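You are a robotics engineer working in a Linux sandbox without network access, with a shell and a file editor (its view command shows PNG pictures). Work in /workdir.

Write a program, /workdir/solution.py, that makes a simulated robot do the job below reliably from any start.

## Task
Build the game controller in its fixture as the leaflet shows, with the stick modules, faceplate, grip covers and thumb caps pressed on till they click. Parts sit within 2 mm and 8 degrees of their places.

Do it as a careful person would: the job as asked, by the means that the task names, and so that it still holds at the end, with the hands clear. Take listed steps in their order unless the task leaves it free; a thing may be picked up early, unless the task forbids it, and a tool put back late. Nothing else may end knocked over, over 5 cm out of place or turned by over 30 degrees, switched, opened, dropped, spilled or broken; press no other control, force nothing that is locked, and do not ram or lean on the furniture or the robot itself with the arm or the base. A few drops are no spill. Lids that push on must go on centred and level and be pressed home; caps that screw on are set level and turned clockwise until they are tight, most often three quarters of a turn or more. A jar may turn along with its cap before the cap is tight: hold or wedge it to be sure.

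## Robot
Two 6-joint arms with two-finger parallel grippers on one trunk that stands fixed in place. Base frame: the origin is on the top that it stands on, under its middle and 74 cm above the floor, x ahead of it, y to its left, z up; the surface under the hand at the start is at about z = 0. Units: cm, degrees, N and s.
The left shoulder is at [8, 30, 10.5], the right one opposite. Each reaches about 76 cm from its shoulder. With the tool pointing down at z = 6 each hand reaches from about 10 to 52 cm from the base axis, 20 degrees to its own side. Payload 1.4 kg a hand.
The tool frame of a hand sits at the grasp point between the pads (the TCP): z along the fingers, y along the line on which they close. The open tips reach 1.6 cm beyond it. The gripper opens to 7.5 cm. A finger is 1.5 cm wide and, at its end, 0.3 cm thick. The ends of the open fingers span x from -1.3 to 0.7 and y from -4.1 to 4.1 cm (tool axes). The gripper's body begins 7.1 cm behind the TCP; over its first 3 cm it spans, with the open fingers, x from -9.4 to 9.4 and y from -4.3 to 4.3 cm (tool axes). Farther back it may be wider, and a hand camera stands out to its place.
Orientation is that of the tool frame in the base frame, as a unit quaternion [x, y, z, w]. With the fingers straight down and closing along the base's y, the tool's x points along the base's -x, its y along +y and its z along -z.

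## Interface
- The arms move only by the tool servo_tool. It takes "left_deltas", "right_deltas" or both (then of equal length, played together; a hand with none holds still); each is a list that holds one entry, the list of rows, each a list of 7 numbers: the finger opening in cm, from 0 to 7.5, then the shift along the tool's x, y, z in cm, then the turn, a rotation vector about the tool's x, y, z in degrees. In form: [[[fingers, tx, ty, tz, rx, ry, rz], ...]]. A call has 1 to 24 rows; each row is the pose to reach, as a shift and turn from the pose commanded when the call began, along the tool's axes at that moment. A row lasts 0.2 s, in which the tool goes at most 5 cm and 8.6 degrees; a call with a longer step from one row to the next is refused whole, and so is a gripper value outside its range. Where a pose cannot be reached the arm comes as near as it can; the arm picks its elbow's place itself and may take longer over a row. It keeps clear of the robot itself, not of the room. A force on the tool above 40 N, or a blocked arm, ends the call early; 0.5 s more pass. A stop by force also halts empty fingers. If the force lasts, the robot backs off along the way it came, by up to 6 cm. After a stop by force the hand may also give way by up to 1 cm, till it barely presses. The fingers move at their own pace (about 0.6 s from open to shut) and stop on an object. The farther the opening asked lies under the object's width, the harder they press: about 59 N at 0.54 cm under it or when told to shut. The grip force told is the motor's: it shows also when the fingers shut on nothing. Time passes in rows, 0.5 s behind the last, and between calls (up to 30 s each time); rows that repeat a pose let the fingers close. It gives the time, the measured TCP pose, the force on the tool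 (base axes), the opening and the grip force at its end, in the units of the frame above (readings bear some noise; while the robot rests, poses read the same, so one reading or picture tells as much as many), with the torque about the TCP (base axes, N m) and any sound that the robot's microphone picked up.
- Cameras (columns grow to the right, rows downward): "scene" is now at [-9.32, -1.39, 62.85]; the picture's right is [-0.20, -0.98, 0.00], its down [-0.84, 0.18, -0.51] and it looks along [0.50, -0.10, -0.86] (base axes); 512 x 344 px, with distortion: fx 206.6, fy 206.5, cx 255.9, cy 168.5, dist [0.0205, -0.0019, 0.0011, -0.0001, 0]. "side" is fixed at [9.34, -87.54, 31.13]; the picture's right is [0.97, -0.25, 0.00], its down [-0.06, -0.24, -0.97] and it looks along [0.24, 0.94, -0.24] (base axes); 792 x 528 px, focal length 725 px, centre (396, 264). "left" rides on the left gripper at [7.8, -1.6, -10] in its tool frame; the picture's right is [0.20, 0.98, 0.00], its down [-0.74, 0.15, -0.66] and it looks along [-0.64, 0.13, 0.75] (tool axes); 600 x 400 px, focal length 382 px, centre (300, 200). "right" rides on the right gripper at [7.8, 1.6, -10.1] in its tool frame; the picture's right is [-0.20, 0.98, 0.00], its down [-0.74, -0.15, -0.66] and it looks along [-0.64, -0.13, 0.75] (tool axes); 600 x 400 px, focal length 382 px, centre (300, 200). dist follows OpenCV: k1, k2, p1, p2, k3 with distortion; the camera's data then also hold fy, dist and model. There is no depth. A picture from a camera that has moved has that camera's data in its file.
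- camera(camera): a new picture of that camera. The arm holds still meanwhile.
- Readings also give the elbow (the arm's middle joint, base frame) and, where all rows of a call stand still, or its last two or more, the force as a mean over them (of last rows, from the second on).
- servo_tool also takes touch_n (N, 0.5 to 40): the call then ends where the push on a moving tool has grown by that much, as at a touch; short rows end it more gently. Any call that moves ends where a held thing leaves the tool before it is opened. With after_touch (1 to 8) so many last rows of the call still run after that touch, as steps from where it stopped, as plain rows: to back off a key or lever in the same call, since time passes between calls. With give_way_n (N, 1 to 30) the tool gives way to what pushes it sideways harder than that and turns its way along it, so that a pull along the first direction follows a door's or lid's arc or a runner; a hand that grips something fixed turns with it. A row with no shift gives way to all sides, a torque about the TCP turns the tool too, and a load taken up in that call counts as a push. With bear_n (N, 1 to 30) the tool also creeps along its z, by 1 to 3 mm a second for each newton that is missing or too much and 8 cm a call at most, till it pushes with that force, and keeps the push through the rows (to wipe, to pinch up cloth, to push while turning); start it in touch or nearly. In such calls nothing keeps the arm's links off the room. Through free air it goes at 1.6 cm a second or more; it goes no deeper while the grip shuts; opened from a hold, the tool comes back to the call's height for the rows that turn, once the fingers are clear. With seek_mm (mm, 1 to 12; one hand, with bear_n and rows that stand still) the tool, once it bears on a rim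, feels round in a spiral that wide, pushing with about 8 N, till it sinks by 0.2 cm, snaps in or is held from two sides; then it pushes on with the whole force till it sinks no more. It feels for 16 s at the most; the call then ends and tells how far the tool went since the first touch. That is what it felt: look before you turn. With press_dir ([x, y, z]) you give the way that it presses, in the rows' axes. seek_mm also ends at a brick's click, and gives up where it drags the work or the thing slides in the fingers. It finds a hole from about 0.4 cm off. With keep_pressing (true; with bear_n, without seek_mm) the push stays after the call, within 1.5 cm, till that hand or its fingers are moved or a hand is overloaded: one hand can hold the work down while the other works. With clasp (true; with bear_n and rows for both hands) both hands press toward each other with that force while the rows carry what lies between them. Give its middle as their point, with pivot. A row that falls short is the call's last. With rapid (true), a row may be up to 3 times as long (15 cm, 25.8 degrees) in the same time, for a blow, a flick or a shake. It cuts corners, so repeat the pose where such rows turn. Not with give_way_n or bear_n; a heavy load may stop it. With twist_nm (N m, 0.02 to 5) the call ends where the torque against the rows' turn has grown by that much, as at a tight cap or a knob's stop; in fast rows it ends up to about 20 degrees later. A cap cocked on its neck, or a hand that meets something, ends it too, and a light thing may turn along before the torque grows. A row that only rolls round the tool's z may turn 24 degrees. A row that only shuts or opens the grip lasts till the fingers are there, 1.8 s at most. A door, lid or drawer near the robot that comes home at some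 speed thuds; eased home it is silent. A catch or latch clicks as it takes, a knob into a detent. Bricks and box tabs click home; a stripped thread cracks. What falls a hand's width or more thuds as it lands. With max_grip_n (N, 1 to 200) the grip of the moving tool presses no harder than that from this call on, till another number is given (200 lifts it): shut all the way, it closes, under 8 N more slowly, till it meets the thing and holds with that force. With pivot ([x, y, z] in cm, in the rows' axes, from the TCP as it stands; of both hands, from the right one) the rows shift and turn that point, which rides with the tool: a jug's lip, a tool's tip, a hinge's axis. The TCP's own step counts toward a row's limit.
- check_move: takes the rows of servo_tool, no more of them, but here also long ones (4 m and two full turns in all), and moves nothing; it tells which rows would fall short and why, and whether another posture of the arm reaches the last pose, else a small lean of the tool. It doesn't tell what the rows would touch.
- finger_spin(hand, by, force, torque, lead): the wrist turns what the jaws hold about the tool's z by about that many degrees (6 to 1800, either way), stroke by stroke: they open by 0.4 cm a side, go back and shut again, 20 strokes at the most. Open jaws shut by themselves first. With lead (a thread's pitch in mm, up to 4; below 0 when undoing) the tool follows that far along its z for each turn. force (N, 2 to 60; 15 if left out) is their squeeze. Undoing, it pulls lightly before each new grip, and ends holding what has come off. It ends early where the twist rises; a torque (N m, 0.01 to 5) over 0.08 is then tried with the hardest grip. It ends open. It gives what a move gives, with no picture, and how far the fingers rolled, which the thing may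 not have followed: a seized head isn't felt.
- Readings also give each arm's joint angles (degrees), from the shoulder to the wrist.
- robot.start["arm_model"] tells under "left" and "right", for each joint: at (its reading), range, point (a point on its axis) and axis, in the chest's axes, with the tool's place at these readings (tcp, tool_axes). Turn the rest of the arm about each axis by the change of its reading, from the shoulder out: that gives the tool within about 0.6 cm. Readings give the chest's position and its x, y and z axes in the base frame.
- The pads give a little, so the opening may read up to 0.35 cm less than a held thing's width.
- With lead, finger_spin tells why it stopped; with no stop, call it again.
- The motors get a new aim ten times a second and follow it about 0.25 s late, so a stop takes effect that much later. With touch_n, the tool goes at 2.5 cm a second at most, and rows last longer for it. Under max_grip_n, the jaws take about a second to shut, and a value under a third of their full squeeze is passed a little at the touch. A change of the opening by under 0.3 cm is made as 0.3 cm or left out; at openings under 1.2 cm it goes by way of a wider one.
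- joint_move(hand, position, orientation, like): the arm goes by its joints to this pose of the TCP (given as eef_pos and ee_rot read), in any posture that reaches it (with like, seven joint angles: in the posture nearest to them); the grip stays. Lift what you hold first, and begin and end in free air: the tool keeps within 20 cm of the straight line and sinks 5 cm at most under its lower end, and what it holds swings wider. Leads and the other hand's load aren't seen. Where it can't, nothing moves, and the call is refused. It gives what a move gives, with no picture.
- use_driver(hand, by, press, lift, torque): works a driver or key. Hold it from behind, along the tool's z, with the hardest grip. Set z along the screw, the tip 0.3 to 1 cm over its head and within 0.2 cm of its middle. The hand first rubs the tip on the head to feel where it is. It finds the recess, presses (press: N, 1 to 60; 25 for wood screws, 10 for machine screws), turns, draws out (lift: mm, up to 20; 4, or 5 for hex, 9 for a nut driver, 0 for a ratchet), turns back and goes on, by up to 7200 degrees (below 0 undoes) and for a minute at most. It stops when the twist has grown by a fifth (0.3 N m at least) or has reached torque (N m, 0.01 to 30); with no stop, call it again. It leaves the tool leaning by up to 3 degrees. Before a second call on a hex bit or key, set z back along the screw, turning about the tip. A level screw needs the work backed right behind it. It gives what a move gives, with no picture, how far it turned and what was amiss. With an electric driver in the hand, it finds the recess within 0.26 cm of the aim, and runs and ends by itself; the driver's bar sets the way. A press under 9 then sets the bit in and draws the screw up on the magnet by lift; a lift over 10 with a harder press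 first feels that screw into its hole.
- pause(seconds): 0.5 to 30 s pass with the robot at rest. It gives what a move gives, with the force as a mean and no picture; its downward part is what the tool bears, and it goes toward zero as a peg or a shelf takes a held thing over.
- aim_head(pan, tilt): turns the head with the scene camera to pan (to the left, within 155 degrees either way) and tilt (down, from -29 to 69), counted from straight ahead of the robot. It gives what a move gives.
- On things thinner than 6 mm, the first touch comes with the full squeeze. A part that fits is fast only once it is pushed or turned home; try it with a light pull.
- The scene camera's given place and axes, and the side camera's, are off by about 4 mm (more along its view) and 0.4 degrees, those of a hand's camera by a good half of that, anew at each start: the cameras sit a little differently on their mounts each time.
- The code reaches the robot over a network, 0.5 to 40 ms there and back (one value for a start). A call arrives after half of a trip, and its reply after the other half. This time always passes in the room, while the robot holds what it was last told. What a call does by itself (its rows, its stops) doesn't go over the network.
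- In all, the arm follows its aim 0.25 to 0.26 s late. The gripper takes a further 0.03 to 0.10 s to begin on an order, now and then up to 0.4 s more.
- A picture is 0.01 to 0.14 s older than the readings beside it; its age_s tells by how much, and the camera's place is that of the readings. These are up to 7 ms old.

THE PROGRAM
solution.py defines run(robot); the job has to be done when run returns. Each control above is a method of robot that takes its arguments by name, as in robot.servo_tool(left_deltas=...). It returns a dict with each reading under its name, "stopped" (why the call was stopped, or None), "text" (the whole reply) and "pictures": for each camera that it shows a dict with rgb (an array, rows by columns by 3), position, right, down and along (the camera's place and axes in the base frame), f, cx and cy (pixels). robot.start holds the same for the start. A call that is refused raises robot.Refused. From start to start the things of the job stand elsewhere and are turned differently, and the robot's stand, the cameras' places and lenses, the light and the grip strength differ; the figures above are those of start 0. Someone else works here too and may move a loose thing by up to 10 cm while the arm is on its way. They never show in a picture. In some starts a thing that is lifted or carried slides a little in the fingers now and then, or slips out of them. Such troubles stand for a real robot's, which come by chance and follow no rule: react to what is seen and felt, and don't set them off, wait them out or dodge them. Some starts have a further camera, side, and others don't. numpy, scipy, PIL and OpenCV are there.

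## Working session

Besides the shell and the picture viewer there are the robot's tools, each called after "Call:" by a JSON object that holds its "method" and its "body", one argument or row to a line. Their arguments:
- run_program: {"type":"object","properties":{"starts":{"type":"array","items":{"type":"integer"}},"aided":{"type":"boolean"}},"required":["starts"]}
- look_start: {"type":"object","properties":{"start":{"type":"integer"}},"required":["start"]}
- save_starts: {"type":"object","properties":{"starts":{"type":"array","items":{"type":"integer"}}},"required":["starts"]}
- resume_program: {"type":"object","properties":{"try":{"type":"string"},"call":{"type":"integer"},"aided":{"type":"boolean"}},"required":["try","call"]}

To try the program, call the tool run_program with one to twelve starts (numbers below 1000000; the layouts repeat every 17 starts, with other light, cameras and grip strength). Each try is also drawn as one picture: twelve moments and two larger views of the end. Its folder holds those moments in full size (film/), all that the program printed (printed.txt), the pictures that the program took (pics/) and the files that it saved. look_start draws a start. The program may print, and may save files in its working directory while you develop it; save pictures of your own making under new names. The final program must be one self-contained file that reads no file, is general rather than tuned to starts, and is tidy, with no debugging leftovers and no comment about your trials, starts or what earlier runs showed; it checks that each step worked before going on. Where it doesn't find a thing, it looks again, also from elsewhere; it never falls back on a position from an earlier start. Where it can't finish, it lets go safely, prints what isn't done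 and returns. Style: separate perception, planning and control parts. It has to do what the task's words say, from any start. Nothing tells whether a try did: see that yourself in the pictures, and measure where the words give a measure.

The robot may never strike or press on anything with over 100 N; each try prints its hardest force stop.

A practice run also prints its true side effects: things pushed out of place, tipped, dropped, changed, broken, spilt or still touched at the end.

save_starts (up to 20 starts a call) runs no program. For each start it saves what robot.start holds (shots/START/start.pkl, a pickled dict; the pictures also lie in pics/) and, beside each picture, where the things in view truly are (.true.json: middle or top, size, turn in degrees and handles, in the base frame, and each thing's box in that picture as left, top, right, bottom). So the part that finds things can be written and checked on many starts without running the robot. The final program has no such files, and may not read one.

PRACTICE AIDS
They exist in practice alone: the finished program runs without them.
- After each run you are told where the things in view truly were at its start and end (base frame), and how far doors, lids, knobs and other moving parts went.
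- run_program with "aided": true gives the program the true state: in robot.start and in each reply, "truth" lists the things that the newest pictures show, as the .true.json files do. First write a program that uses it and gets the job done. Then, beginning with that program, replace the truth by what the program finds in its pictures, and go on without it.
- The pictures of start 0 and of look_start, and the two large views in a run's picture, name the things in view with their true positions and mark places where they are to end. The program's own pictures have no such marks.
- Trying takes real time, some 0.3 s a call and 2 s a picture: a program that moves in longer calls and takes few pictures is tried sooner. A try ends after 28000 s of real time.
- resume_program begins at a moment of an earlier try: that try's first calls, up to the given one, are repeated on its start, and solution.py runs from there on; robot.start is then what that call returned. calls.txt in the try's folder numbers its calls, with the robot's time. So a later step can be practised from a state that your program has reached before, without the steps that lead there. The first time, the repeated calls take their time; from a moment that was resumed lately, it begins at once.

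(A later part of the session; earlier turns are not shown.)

```bash
cd /workdir; ls; ls src dev dev/exp runs; wc -l src/*; cat dev/mk2.sh; cat dev/exp/x.py; cat dev/exp/e12.py
```

```text
dev
pics
runs
shots
solution.py
src
start0
dev:
a6.pkl
a6.py
a6b.py
a7.py
a8.py
a9.py
c1.py
c2.py
cal1.py
cal2.py
cal3.py
core.py
crop.py
ed.py
exp
f2.py
f3.py
f4.py
fix1.pkl
fix2.pkl
fix3.pkl
fix4.pkl
fixm.py
g1.py
g2.py
g3.pkl
g3.py
g4.py
g5.py
g6.pkl
g6.py
g7.pkl
g7.py
k1.py
k2.py
lay.py
litfit.py
m1.py
m2.py
m3.py
m4.py
m5.py
mk.sh
mk2.sh
modelfit.py
mont.py
ortho.py
ortho2.py
pc.py
plot.py
poses.pkl
recal.py
rot.py
setf.py
sfm.py
sv.py
t.py
t1.py
t2.py
t3.py
v
xlib.py

dev/exp:
e1.py
e10.py
e11.py
e12.py
e2.py
e3.py
e4.py
e5.py
e6.py
e7.py
e8.py
e9.py
x.py

runs:
002_start3
003_start0
004_start0
005_start0
005_start1
006_start0
006_start6
006_start9
007_start0
007_start9
008_start0
008_start9
009_start0
009_start9
010_start9
011_start9
012_start0
012_start9
013_start0
014_start0
015_start0
015_start17
015_start34
016_start19
016_start25
016_start32
017_start19
017_start31
018_start32

src:
10_geometry.py
20_models.py
25_parts.py
30_fitting.py
40_chain.py
45_eyes.py
47_world.py
48_finding.py
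49_holding.py
50_space.py
55_grasps.py
60_arm.py
70_bench.py
80_skills.py
   249 src/10_geometry.py
   157 src/20_models.py
    99 src/25_parts.py
   268 src/30_fitting.py
   174 src/40_chain.py
   173 src/45_eyes.py
   107 src/47_world.py
   226 src/48_finding.py
    67 src/49_holding.py
   150 src/50_space.py
   152 src/55_grasps.py
   169 src/60_arm.py
   109 src/70_bench.py
   202 src/80_skills.py
  2302 total
#!/bin/bash
(cat /workdir/src/*.py; echo "import pickle,time,sys,os"; for f in "$@"; do cat /workdir/dev/exp/$f.py; done) > /workdir/solution.py
T00=time.time()
np.set_printoptions(precision=2,suppress=True,linewidth=250,legacy='1.25')
_log=open('log.txt','w');NCALL=[0];SHOTS=[]
def LOG(*a): print(NCALL[0],*a,file=_log,flush=True)
def packed(v): return dict(pic=dict(rgb=v.rgb,f=v.f,cx=v.centre[0]+.5,cy=v.centre[1]+.5),q=v.q,strain=v.strain,width=v.opening,side=v.side,call=v.call)
def SHOW(view,fit):
    im=view.rgb[...,::-1].copy();im=(255*np.clip(im/220,0,1)**.75).astype(np.uint8);im=cv2.resize(im,None,fx=2,fy=2,interpolation=cv2.INTER_CUBIC);e=fit.edges
    if len(e.edge)>=8:
        for q,w in zip(view.project(apply(fit.at,e.points))*2+.5,e.residuals(fit.at,1.5)[1]/np.maximum(e.weight,1e-6)): cv2.circle(im,tuple(int(v) for v in q*8),8,(0,255,0) if w>.35 else (0,0,255),-1,cv2.LINE_AA,3)
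    cv2.imwrite(f'fit_{NCALL[0]:04d}.jpg',im[::-1,::-1])
_look=Arm.look
def _l(arm):
    v=_look(arm);v.opening=arm.width;v.side=arm.side;v.call=NCALL[0];SHOTS.append(packed(v));return v
Arm.look=_l
_ti=Trouble.__init__
def _t(s,m): LOG('TROUBLE',m);_ti(s,m)
Trouble.__init__=_t
def cals(b): return {a.side:(a.calibration.values,a.calibration.mount,a.calibration.sightings,a.calibration.table_tone) for a in b.arms}
class Counted:
    def __init__(s,r): s.r=r;s.start=r.start;s.Refused=r.Refused
    def __getattr__(s,n):
        f=getattr(s.r,n)
        def g(**k):
            o=f(**k);NCALL[0]+=1
            for l in o['text'].split('\n'):
                if any(w in l for w in('sound','click','thud','heard','leant','stopped in')): LOG('  >>',l[:150])
            return o
        return g
def state(b):
    w=b.world;th=lambda L:[(t.shape.name,t.at,t.doubt) for t in L]
    return dict(call=NCALL[0],cal=cals(b),arms=[{k:v for k,v in a.__dict__.items() if k not in('robot','chain','calibration','reply')} for a in b.arms],working=b.working and b.working.side,fixture=w.fixture,backdrop=w.backdrop,trays=w.trays,loose=th(w.loose),seated=th(w.seated),C=[packed(b.views[0])],start={k:v for k,v in b.robot.start.items()})
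def restore(robot,D,cls=None):
    class R: start=D['start']
    b=(cls or Assembler)(R);sh={s.shape.name:s.shape for s in STEPS};b.robot=robot;robot.start=D['start']
    for a,d in zip(b.arms,D['arms']):
        a.__dict__.update(d);a.robot=robot;c=a.calibration;c.values,c.mount,c.sightings,c.table_tone=D['cal'][a.side]
        if a.side==D['working']: b.working=a
    w=b.world=World(D['fixture'],D['backdrop'],[a.chain.points[0] for a in b.arms]);w.trays=D['trays']
    w.loose,w.seated=([Thing(sh[n],at,d) for n,at,d in D[k]] for k in('loose','seated'))
    s=D['C'][0];v=HandView(s['pic'],next(a for a in b.arms if a.side==s['side']).calibration,s['q'],s['strain'],s['width']);v.opening=s['width'];v.side=s['side'];v.call=0;b.views=[v];NCALL[0]=D['call']
    return b
def save(b):
    if b.world: pickle.dump(dict(state(b),S=[packed(v) for v in getattr(b,'survey',[])],C=[packed(v) for v in b.views],shots=SHOTS),open('D.pkl','wb'))
def run(robot):
    robot=Counted(robot);b=Assembler(robot)
    try:
        b.prepare()
        a=b.working;K=[]
        for j in range(6):
            t=[]
            for s in(1,-1):
                d=np.zeros(6);d[j]=s*.8*a.DRAG[j];a.send([a.q+a.bias+d]*1);a.send([a.aim]*3)
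                J=a.chain.jacobian(a.q);t.append((J[:3,j]/DEG/100@a.force+J[3:,j]@np.array(a.reply[a.side+'_ft_torque']),(a.aim-a.q)[j]))
            K.append((t[0][0]-t[1][0])/(t[0][1]-t[1][1]))
        a.send([a.q+a.bias]);print('K',np.array(K))
        for k,st in enumerate(STEPS[:6]):
            pickle.dump(state(b),open(f'state{k}.pkl','wb'));LOG('=====',k,st.shape.name)
            b.fit_part(st)
        pickle.dump(state(b),open(f'state{k+1}.pkl','wb'))
    finally:
        save(b);print(round(time.time()-T00))
```

```bash
cd /workdir; cat src/60_arm* src/70_bench* src/80_skills*
```

```text
# =====================================================================================
# Control, part 1: moving one soft arm whose joints stick and slip
# =====================================================================================

OPEN = 7.5


class Trouble(Exception):
    """A step did not go as planned."""


class Arm:
    """Commands are made in joint space, where friction can be allowed for joint by joint."""

    DRAG = np.array([0.52, 1.17, 0.92, 0.67, 0.72, 0.66])
    BREAKAWAY = np.array([0.85, 1.85, 1.45, 0.9, 0.9, 0.8])
    YIELD = np.array([0.55, 0.7, 0.75, 0.52, 0.5, 0.5])
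    SCATTER = 0.07
    STIFFNESS = np.array([1.4, 1.4, 1.4, 0.2, 0.2, 0.2])

    def __init__(self, robot, side):
        start = robot.start
        self.robot, self.side = robot, side
        self.chain = Chain(start["arm_model"][side], pose(start["chest position"], np.array(start["chest axes"]).T))
        self.calibration = Calibration(self.chain, inv(read_pose(start, side)) @ camera_pose(start["pictures"][side]))
        self.bias = np.array([0.0, -0.1, -0.2, 0.1, 0.0, 0.0])
        self.breakaway = np.array([self.BREAKAWAY, self.BREAKAWAY])
        self.opening = OPEN
        self.park = self.drawn_in(0)
        self.read(start)
        self.aim = self.q.copy()

    def drawn_in(self, outward):
        """Readings with the hand raised near the base, which is turned outward by an angle."""
        return np.array([outward * np.sign(self.chain.points[0, 1]) * self.chain.axes[0, 2], -5.0, 100.0, 80.0, 90.0, 0.0])

    def read(self, reply):
        self.reply = reply
        self.q = self.chain.joints_of(reply, self.side)
        self.width = reply[self.side + "_grip_width"]
        self.force = np.array(reply[self.side + "_contact_force"], float)

    def tool(self):
        return self.calibration.tool(self.q, self.strain())

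    def strain(self):
        return self.aim - self.q - self.bias

    def rest(self):
        """Makes the robot's own aim the pose that it has, so that rows can be counted from there."""
        target = self.chain.forward(self.q)[0]
        self.aim = self.q.copy()
        self.read(self.robot.joint_move(hand=self.side, position=target[:3, 3].tolist(),
                                        orientation=Rotation.from_matrix(target[:3, :3]).as_quat().tolist()))

    def rows(self, aims):
        steps = inv(self.chain.forward(self.aim)[0]) @ self.chain.forward(aims)[0]
        return np.c_[np.full(len(steps), self.opening), steps[:, :3, 3], rotvec(steps[:, :3, :3])].tolist()

    def send(self, aims, **options):
        """Plays joint aims, one a row, and returns the replies' text."""
        aims, text = np.array(aims), ""
        for first in range(0, len(aims), 24):
            part = aims[first:first + 24]
            self.read(self.robot.servo_tool(**{self.side + "_deltas": [self.rows(part)]}, rapid=True, **options))
            self.aim, text = part[-1], text + self.reply["text"]
            if self.reply["stopped"] or "out of reach" in self.reply["text"]:
                reason = self.reply["stopped"] or "out of reach"
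                self.recover()
                raise Trouble("the %s arm was stopped: %s" % (self.side, reason))
        return text

    def recover(self):
        """After a stop, when the robot's aim is no longer known: rises, and takes a new aim."""
        up = read_pose(self.reply, self.side)[2, :3]
        rows = [[self.opening, *(up * height), 0.0, 0.0, 0.0] for height in (1.0, 2.0, 3.0, 3.0)]
        self.read(self.robot.servo_tool(**{self.side + "_deltas": [rows]}))
        self.rest()

    def look(self):
        picture = self.robot.camera(camera=self.side)["pictures"][self.side]
        return HandView(picture, self.calibration, self.q, self.strain(), self.width)

    def follow(self, waypoints, speed=4.0, smooth=False):
        """Goes through joint waypoints, leading each joint by its friction, and ends unstrained."""
        stops, aims, sense = np.vstack([self.q, waypoints]), [], np.zeros(6)
        for leg in [stops] if smooth else zip(stops, stops[1:]):
            def at(shares):
                return np.transpose([np.interp(shares, np.linspace(0, 1, len(leg)), joint) for joint in np.transpose(leg)])

            length = np.linalg.norm(np.diff(self.chain.forward(at(np.linspace(0, 1, 5)))[0][:, :3, 3], axis=0), axis=1).sum()
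            share = np.linspace(0, 1, int(1.3 * max(length, np.abs(leg[-1] - leg[0]).max() / 2.5) / speed) + 3)
            path = at(share - 0.6 * np.sin(2 * np.pi * share) / (2 * np.pi))
            for before, after in zip(path, path[1:]):
                sense = np.clip(sense + (after - before) / 0.15, -1, 1)
                aims.append(after + self.bias + self.DRAG * sense)
        self.send(aims + aims[-1:] * 2 + [stops[-1] + self.bias])

    def nudge(self, change):
        """Small joint steps, made by a short pull beyond each joint's breakaway."""
        before, sense, moving = self.q, np.sign(change), change != 0
        way = (sense > 0).astype(int), np.arange(6)
        pull = sense * self.breakaway[way] + change / self.YIELD
        self.send([before + self.bias + pull, before + self.bias + change])
        missing = np.clip((change - (self.q - before)) * sense / self.YIELD, -0.3, 0.3)
        self.breakaway[way] += np.where(moving, 0.35 * missing, 0)
        self.breakaway = np.clip(self.breakaway, 0.4 * self.BREAKAWAY, 2.2 * self.BREAKAWAY)

    def set_fingers(self, opening, **options):
        self.opening = min(opening, OPEN)
        self.send([self.aim], **options)

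    def jacobian(self, point):
        """True shift of a point that rides with the tool, and turn, for a degree of each joint."""
        moved = self.calibration.tool(self.q + 0.1 * np.eye(6)) @ inv(self.calibration.tool(self.q))
        return np.vstack([(carried(moved, point[None])[:, 0] - point).T, rotvec(moved[:, :3, :3]).T]) / 0.1

    def shift_to(self, tool, speed=2.0):
        """Goes straight to a tool pose nearby."""
        start = self.calibration.tool(self.q)
        count = 1 + int(np.linalg.norm(tool[:3, 3] - start[:3, 3]) / 2)
        q, reached = self.calibration.joints(np.array([start @ step_of(twist_of(inv(start) @ tool) * (k + 1) / count)
                                                       for k in range(count)]), 1.0)
        if not reached.all():
            raise Trouble("the %s arm can't go that way" % self.side)
        self.follow(q, speed, smooth=True)

    def trim(self, carried_pose, goal, tolerance, above=0.0, tries=4):
        """Nudges the fewest joints till a pose in the tool frame is at its goal, or a dip above it. Says if it was."""
        for attempt in range(tries):
            at = self.tool() @ carried_pose
            jacobian = self.jacobian(at[:3, 3])
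            along_dip = np.eye(6) - np.outer(jacobian[:, 1] / jacobian[2, 1] * (1, 1, 0, 1, 1, 1), np.eye(6)[2]) * (above > 0)
            error = (along_dip @ offset_between(at, goal) + (0, 0, above, 0, 0, 0)) / tolerance
            jacobian = along_dip @ jacobian / np.array(tolerance)[:, None]
            LOG('trim', np.round(error, 1))  #D
            if error @ error < 1.5:
                return attempt == 0
            options = []
            for chosen in list(product((0, 1), repeat=6))[1:]:
                part = jacobian * chosen
                change = np.linalg.solve(part.T @ part + 0.5 * np.eye(6), part.T @ error)
                options.append((np.sum((part @ change - error) ** 2) + np.sum((part * self.SCATTER) ** 2), change))
            change = min(options, key=lambda option: option[0])[1]
            self.nudge(change / max(1.0, np.abs(change).max() / 1.5))
        return False

    def dip(self, point, depth):
        """Lowers a point by the shoulder alone, while the other joints stick. Returns how far it sank."""
        before, rate = self.q[1], -self.jacobian(point)[2, 1]
        aim = self.aim.copy()
        aim[1] = before + self.bias[1] + max(self.DRAG[1] + depth / rate, self.breakaway[1, 1] + 0.2)
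        self.send([aim] * 2)
        aim[1] = self.q[1] + self.bias[1]
        self.send([aim])
        return (self.q[1] - before) * rate

    def press(self, point, forces):
        """Pushes a point straight down, harder and harder till something clicks. Says if it did."""
        lead = -self.jacobian(point)[2] / DEG / 100 / self.STIFFNESS
        base, clicked, last = self.q + self.bias + (0, self.DRAG[1], 0, 0, 0, 0), False, 0
        for force in forces:
            clicked = "click" in self.send([base + lead * newtons for newtons in (*np.linspace(last, force, 4)[1:], force)])
            LOG('press', force, self.force, self.q - base, self.reply['text'].split('stops so far')[-1][3:80])  #D
            last = force
            if clicked:
                break
        self.send([self.aim + share * (self.q + self.bias - self.aim) for share in (0.4, 0.8, 1.0)])
        return clicked
# =====================================================================================
# Control, part 2: getting about the table and looking at it
# =====================================================================================


class Bench:
    """The two arms and the world. One arm works at a time while the other is parked."""

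    def __init__(self, robot):
        self.robot, self.chance = robot, np.random.default_rng(1)
        self.arms = [Arm(robot, side) for side in ("left", "right")]
        self.world, self.working, self.views = None, None, []

    def space(self, arm, without=None):
        return space_for(arm, next(other for other in self.arms if other is not arm), self.world.heights(without))

    def go(self, arm, q, points=None, without=None, speed=4.0):
        """Travels to these readings; the points are those of the fingers and of what they hold."""
        if self.working not in (None, arm):
            self.park()
        way = self.space(arm, without).route(arm, q, hand_points(OPEN)[::3] if points is None else points)
        if way is None:
            raise Trouble("the %s arm has no free way" % arm.side)
        self.working = arm
        arm.follow(way, speed)

    def park(self):
        arm, self.working = self.working, None
        arm.opening = OPEN
        arm.follow(self.space(arm).route(arm, arm.park, hand_points(OPEN)[::3]) or [arm.park], 5.0)

    def get_bearings(self):
        """Finds the fixture and the large things with the head camera, looking past the arms, and parks these."""
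        heads = [HeadView(self.robot.start["pictures"]["scene"])]
        for arm in self.arms:
            arm.rest()
        for outward, pans in ((-25, (35, -35)), (0, (-35, 35, 0))):
            for arm in self.arms:
                arm.follow([arm.drawn_in(outward)])
            for pan in pans:
                self.robot.aim_head(pan=pan, tilt=52)
                heads.append(HeadView(self.robot.camera(camera="scene")["pictures"]["scene"]))
        score, fixture = max((spot_fixture(head) for head in (heads[0], *heads[-3:])), key=lambda found: found[0])
        if score < 0.4:
            raise Trouble("the fixture was not found")
        tone = measure_table_tone(heads, fixture)
        for head in heads:
            head.table_tone = tone
        self.heads = heads
        bases = [arm.chain.points[0] for arm in self.arms]
        self.world = World(fixture, backdrop_heights(heads, fixture, bases), bases)
        for arm in self.arms:
            space = self.space(arm)
            for outward in range(5, 45, 5):
                if not space.is_free(arm, arm.drawn_in(outward + 5), hand_points(OPEN)):
                    break
                arm.park = arm.drawn_in(outward)
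            arm.follow([arm.park])

    def calibrate(self, arm, count=10):
        """Learns an arm's errors from views of the bare fixture in postures that differ widely."""
        calibration, fixture, views = arm.calibration, self.world.fixture, []
        space, turns = self.space(arm), attitudes(range(0, 360, 15), range(-30, 46, 15), (-20, 0, 20))
        tried = []
        while len(views) < count and len(tried) < 3 * count:
            rough = len(views) < 2
            q, tools = viewpoints(arm, space, apply(fixture, (0.5, 0, 2)), (26, 32) if rough else (17, 21, 26), turns)
            steepness = -(tools @ calibration.camera())[:, 2, 2]
            if views:
                merit = 30 * steepness + np.min([np.linalg.norm((q - old) * (1, 1, 1, 1, 1, 0.35), axis=1) for old in tried], 0)
            else:
                merit = 100 * steepness - 0.3 * np.abs(q[:, 4:] - (90, 0)).sum(1) + self.chance.normal(0, 5 * len(tried), len(q))
            merit -= 1000 * np.maximum(0.45 - steepness, 0) + 1000 * (tools[:, 2, 3] < (9 if rough else 5))
            if not len(q):
                break
            tried.append(q[merit.argmax()])
            arm.opening = (OPEN, 4.5, 1.5)[len(views) % 3]
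            try:
                self.go(arm, tried[-1])
            except Trouble:
                continue
            view = arm.look()
            fit = search_fixture(view, fixture)
            if fit.support > 0.45:
                views.append(view)
                calibration.learn(view.q, view.strain, fixture @ inv(fit.at), carried_doubt(fit.at, fit.covariance))
                calibration.solve()
        if len(views) < 3:
            raise Trouble("the %s hand's camera did not find the fixture" % arm.side)
        calibration.mount = measure_mount(views)
        calibration.solve()
        for view in views:
            view.place()
        calibration.table_tone = measure_table_tone(views, fixture)
        self.views += views

    def look_over(self, points, limit):
        """Takes pictures that together show these points of the table."""
        plan = plan_survey({arm: self.space(arm) for arm in self.arms}, self.views[0], points, limit, self.chance)
        views = []
        while plan:
            arm, q = plan.pop(np.argmin([np.abs(q - arm.q).max() + 1000 * (arm is not self.working) for arm, q in plan]))
            arm.opening = OPEN
            try:
                self.go(arm, q)
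            except Trouble:
                continue
            views.append(arm.look())
        return views
# =====================================================================================
# Control, part 3: taking parts, putting them down and seating them
# =====================================================================================

GRIP_N = 30.0


class Assembler(Bench):
    """The skills, and the job that is made of them."""

    def look_closely(self, arm, place, size, without=None):
        """Two pictures of a place from different sides."""
        turns = attitudes(range(0, 360, 15), range(-40, 51, 10), (-25, 0, 25))
        distances = np.array((13, 16, 20, 26, 33)) + 0.4 * size
        q, tools = viewpoints(arm, self.space(arm), place, distances, turns, row=0.25)
        eyes = (tools @ arm.calibration.camera())[:, :3, 3] - place
        sides = unit(eyes)
        merit = -0.05 * np.linalg.norm(eyes, axis=1) - 3 * np.maximum(0.72 - sides[:, 2], 0) - 2 * self.hidden_from(place, eyes, without)
        views = []
        for _ in range(min(5, len(q))):
            apart = [np.minimum(np.linalg.norm(sides - unit(view.camera[:3, 3] - place), axis=1), 0.7) for view in views]
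            best = np.argmax(merit + 2 * sum(apart) - 0.004 * np.abs(q - arm.q).max(1))
            merit[np.abs(q - q[best]).max(1) < 10] -= 10
            arm.opening = OPEN
            try:
                self.go(arm, q[best])
            except Trouble:
                continue
            views.append(arm.look())
            if len(views) == 2:
                break
        return views

    def hidden_from(self, place, eyes, without):
        """Whether something stands between a place and each of these eyes, given from that place."""
        sights = place + np.linspace(0.06, 0.8, 30)[:, None] * eyes[:, None]
        return Space.over((self.world.heights(without), CELL), sights) < 0

    def inspect(self, arm, thing):
        """Finds a thing's exact pose. If it isn't there any more, forgets it."""
        views = self.look_closely(arm, thing.middle, thing.shape.size, thing)
        search = Search(self.world, views, thing, thing.middle, 1.0)
        found = search.recognise(thing.shape, thing.middle, thing.shape.rests)
        LOG('inspect', found and (round(found.score, 2), found.middle - thing.middle, round(tilt_of(found.at), 1)))  #D
        if found is None or found.score < 0.5:
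            self.world.loose.remove(thing)
            raise Trouble("the %s is not where it was" % thing.shape.name)
        thing.at, thing.doubt = found.at, found.doubt

    def plan(self, thing, step):
        move = Planner(self.world, {arm: self.space(arm, thing) for arm in self.arms}, thing, step).best()
        if move is None:
            raise Trouble("no way was found to take the %s" % thing.shape.name)
        return move

    def pick(self, thing, move):
        """Comes down over a thing by sight, grips it and lifts it."""
        arm, grasp = move.arm, inv(thing.at) @ move.place @ move.grasp.tools
        tool = thing.at @ grasp
        rise = max(apply(thing.at, thing.shape.hull)[:, 2].max() - lowest(tool, FINGERTIPS) + 1.0, 2.0)
        arm.opening = min(move.opening + 1.0, OPEN)
        self.go(arm, arm.calibration.joints(flat(z=rise) @ tool)[0], hand_points(arm.opening)[::3])
        for across, least in ((0.4, 0.45), (0.1, 0.3)):
            thing.at, support = follow_up(arm.look(), self.world, thing, across)
            LOG('follow', round(support, 2), offset_between(arm.tool(), thing.at @ grasp))  #D
            if support < least:
                raise Trouble("the %s has moved" % thing.shape.name)
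            if across > 0.1:
                arm.set_fingers(move.opening)
                arm.trim(pose(PAD_SPOT), flat(z=rise) @ thing.at @ grasp @ pose(PAD_SPOT), (0.15, 0.15, 0.6, 3, 3, 3))
                arm.shift_to(flat(z=0.08) @ thing.at @ grasp, 1.0)
        arm.trim(pose(PAD_SPOT), thing.at @ grasp @ pose(PAD_SPOT), (0.06, 0.06, 0.06, 1.5, 1.5, 1.5), tries=6)
        arm.set_fingers(0.0, max_grip_n=GRIP_N)
        LOG('grip', arm.width, float(move.grasp.widths), arm.reply[arm.side + '_grasp_force'])  #D
        if not -0.5 < arm.width - move.grasp.widths < 0.3:
            raise Trouble("the fingers missed the %s" % thing.shape.name)
        self.hold = Hold(arm, thing, move.grasp, arm.look(), self.world)
        LOG('hold', round(self.hold.support, 2), twist_of(self.hold.pose @ move.grasp.tools))  #D
        arm.shift_to(flat(z=3.0) @ arm.tool())

    def carry(self, at):
        """Brings the held thing to a pose, and looks at it there."""
        hold, arm = self.hold, self.hold.arm
        q, reached = arm.calibration.joints(at @ inv(hold.pose), 2.0)
        if not reached:
            raise Trouble("the %s can't be brought there as it is held" % hold.shape.name)
        self.go(arm, q, hold.points(), hold.thing, 3.0)
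        view = arm.look()
        hold.track(view, self.world)
        return view

    def let_go(self):
        hold, arm = self.hold, self.hold.arm
        hold.thing.at, self.hold = arm.tool() @ hold.pose, None
        arm.set_fingers(hold.width + 0.5)
        arm.shift_to(flat(z=3.0) @ arm.tool(), 1.0)

    def lower(self, height):
        """Dips the held thing till its lowest point is at a height or it meets something. Says if it met."""
        hold, arm = self.hold, self.hold.arm
        for _ in range(8):
            at = arm.tool() @ hold.pose
            left = lowest(at, hold.shape.hull) - height
            if left < 0.12:
                return False
            depth = np.clip(left, 0.35, 0.5)
            sank = arm.dip(at[:3, 3], depth)
            LOG('dip', round(left, 2), round(sank, 2))  #D
            if sank < 0.5 * depth:
                return True
        return False

    def put_down(self, spot):
        self.carry(flat(z=2.0) @ spot)
        self.hold.arm.shift_to(flat(z=0.3) @ spot @ inv(self.hold.pose), 1.0)
        self.lower(lowest(spot, self.hold.shape.hull) - 0.3)
        self.let_go()

    def choose_seat(self, step):
        """The step's seat in the fixture's frame, in the turn that suits the hold best."""
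        hold, seats = self.hold, step.seat @ step.shape.turns
        grasp = Grasps(inv(hold.pose)[None], np.array([hold.width]), None)
        costs = seat_costs(hold.arm, self.space(hold.arm, hold.thing), flat(z=0.15) @ self.world.fixture @ seats, step, grasp)[:, 0]
        if np.isinf(costs).all():
            raise Trouble("the %s can't be seated as it is held" % hold.shape.name)
        return seats[costs.argmin()]

    def line_up(self, seat, step, view):
        """Trims the held part by sight till it hangs a dip above its seat's entry. Returns the seat's pose."""
        hold, arm = self.hold, self.hold.arm
        radius = step.shape.size / 2 * DEG
        tolerance = (0.025, 0.025, 0.1, *[min(1.0, 0.06 / radius)] * 2, 30 if step.shape.round else min(1.0, 0.03 / radius))
        for attempt in range(7):
            goal = sight_fixture(view, self.world, [(hold.shape.mesh, view.tool @ hold.pose)]) @ seat
            entry = flat(z=step.entry) @ goal
            if (arm.tool() @ hold.pose)[2, 3] > entry[2, 3] + 1.0:
                arm.shift_to(flat(z=0.35) @ entry @ inv(hold.pose), 1.0)
            elif arm.trim(hold.pose, entry, tolerance, 0.25) or attempt == 6:
                break
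            view = arm.look()
            hold.track(view, self.world)
        return goal

    def insert(self, step):
        hold, arm, seat = self.hold, self.hold.arm, self.choose_seat(step)
        view = self.carry(self.world.fixture @ flat(z=step.entry + 2.0) @ seat)
        for _ in range(4):
            goal = self.line_up(seat, step, view)
            self.lower(goal[2, 3] + (step.release if not step.clicks else -0.2))
            view = arm.look()
            hold.track(view, self.world)
            goal = sight_fixture(view, self.world, [(hold.shape.mesh, view.tool @ hold.pose)]) @ seat
            off = twist_of(inv(goal) @ view.tool @ hold.pose)
            LOG('LOWERED', off, step.entry)  #D
            if off[2] < step.entry - 0.12 or step.clicks:
                break
            arm.shift_to(flat(z=1.5) @ arm.tool(), 1.0)
            view = arm.look()
        else:
            raise Trouble("the %s does not go in" % hold.shape.name)
        if step.clicks:
            clicked = arm.press(goal[:3, 3], (8, 15, 22, 30))
            view = arm.look()  #D
            hold.track(view, self.world)  #D
            goal = sight_fixture(view, self.world, [(hold.shape.mesh, view.tool @ hold.pose)]) @ seat  #D
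            LOG('PRESSED', clicked, twist_of(inv(goal) @ view.tool @ hold.pose))  #D
        self.let_go()

    def check(self, thing, step):
        """Looks whether a thing sits in a step's seat, and counts it to the assembly if so."""
        arm = self.working
        arm.set_fingers(OPEN)
        view = arm.look()
        fixture = sight_fixture(view, self.world, [(thing.shape.mesh, thing.at)])
        seat = inv(view.camera) @ fixture @ step.seat
        others = [(self.world.assembly(), inv(view.camera) @ fixture)]
        fit = Fit(view, thing.shape.mesh, seat, spread(0.04, 0.04, 0.3, 2, 2, 3), others, Fit.ROUGH)
        SHOW(view, fit)  #D
        LOG('CHECK', round(fit.support, 2), twist_of(inv(seat) @ fit.at))  #D
        thing.at = self.world.fixture @ step.seat @ inv(seat) @ fit.at
        self.world.loose.remove(thing)
        self.world.seated.append(thing)

    def fit_part(self, step):
        thing = next(thing for thing in self.world.loose if thing.shape is step.shape)
        for _ in range(4):
            self.inspect(self.plan(thing, step).arm, thing)
            move = self.plan(thing, step)
            LOG('MOVE', move.arm.side, round(move.cost, 1), thing.middle, None if move.spot is None else move.spot[:2, 3])  #D
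            self.pick(thing, move)
            if move.spot is None:
                self.insert(step)
                return self.check(thing, step)
            self.put_down(move.spot)

    def prepare(self):
        self.get_bearings()
        for arm in self.arms:
            self.calibrate(arm)
        self.survey = self.look_over(self.world.search_area(self.arms), 24)
        self.world.trays = find_trays(self.survey)
        LOG('missing', [shape.name for shape in identify(self.world, self.survey, [step.shape for step in STEPS])])  #D
```

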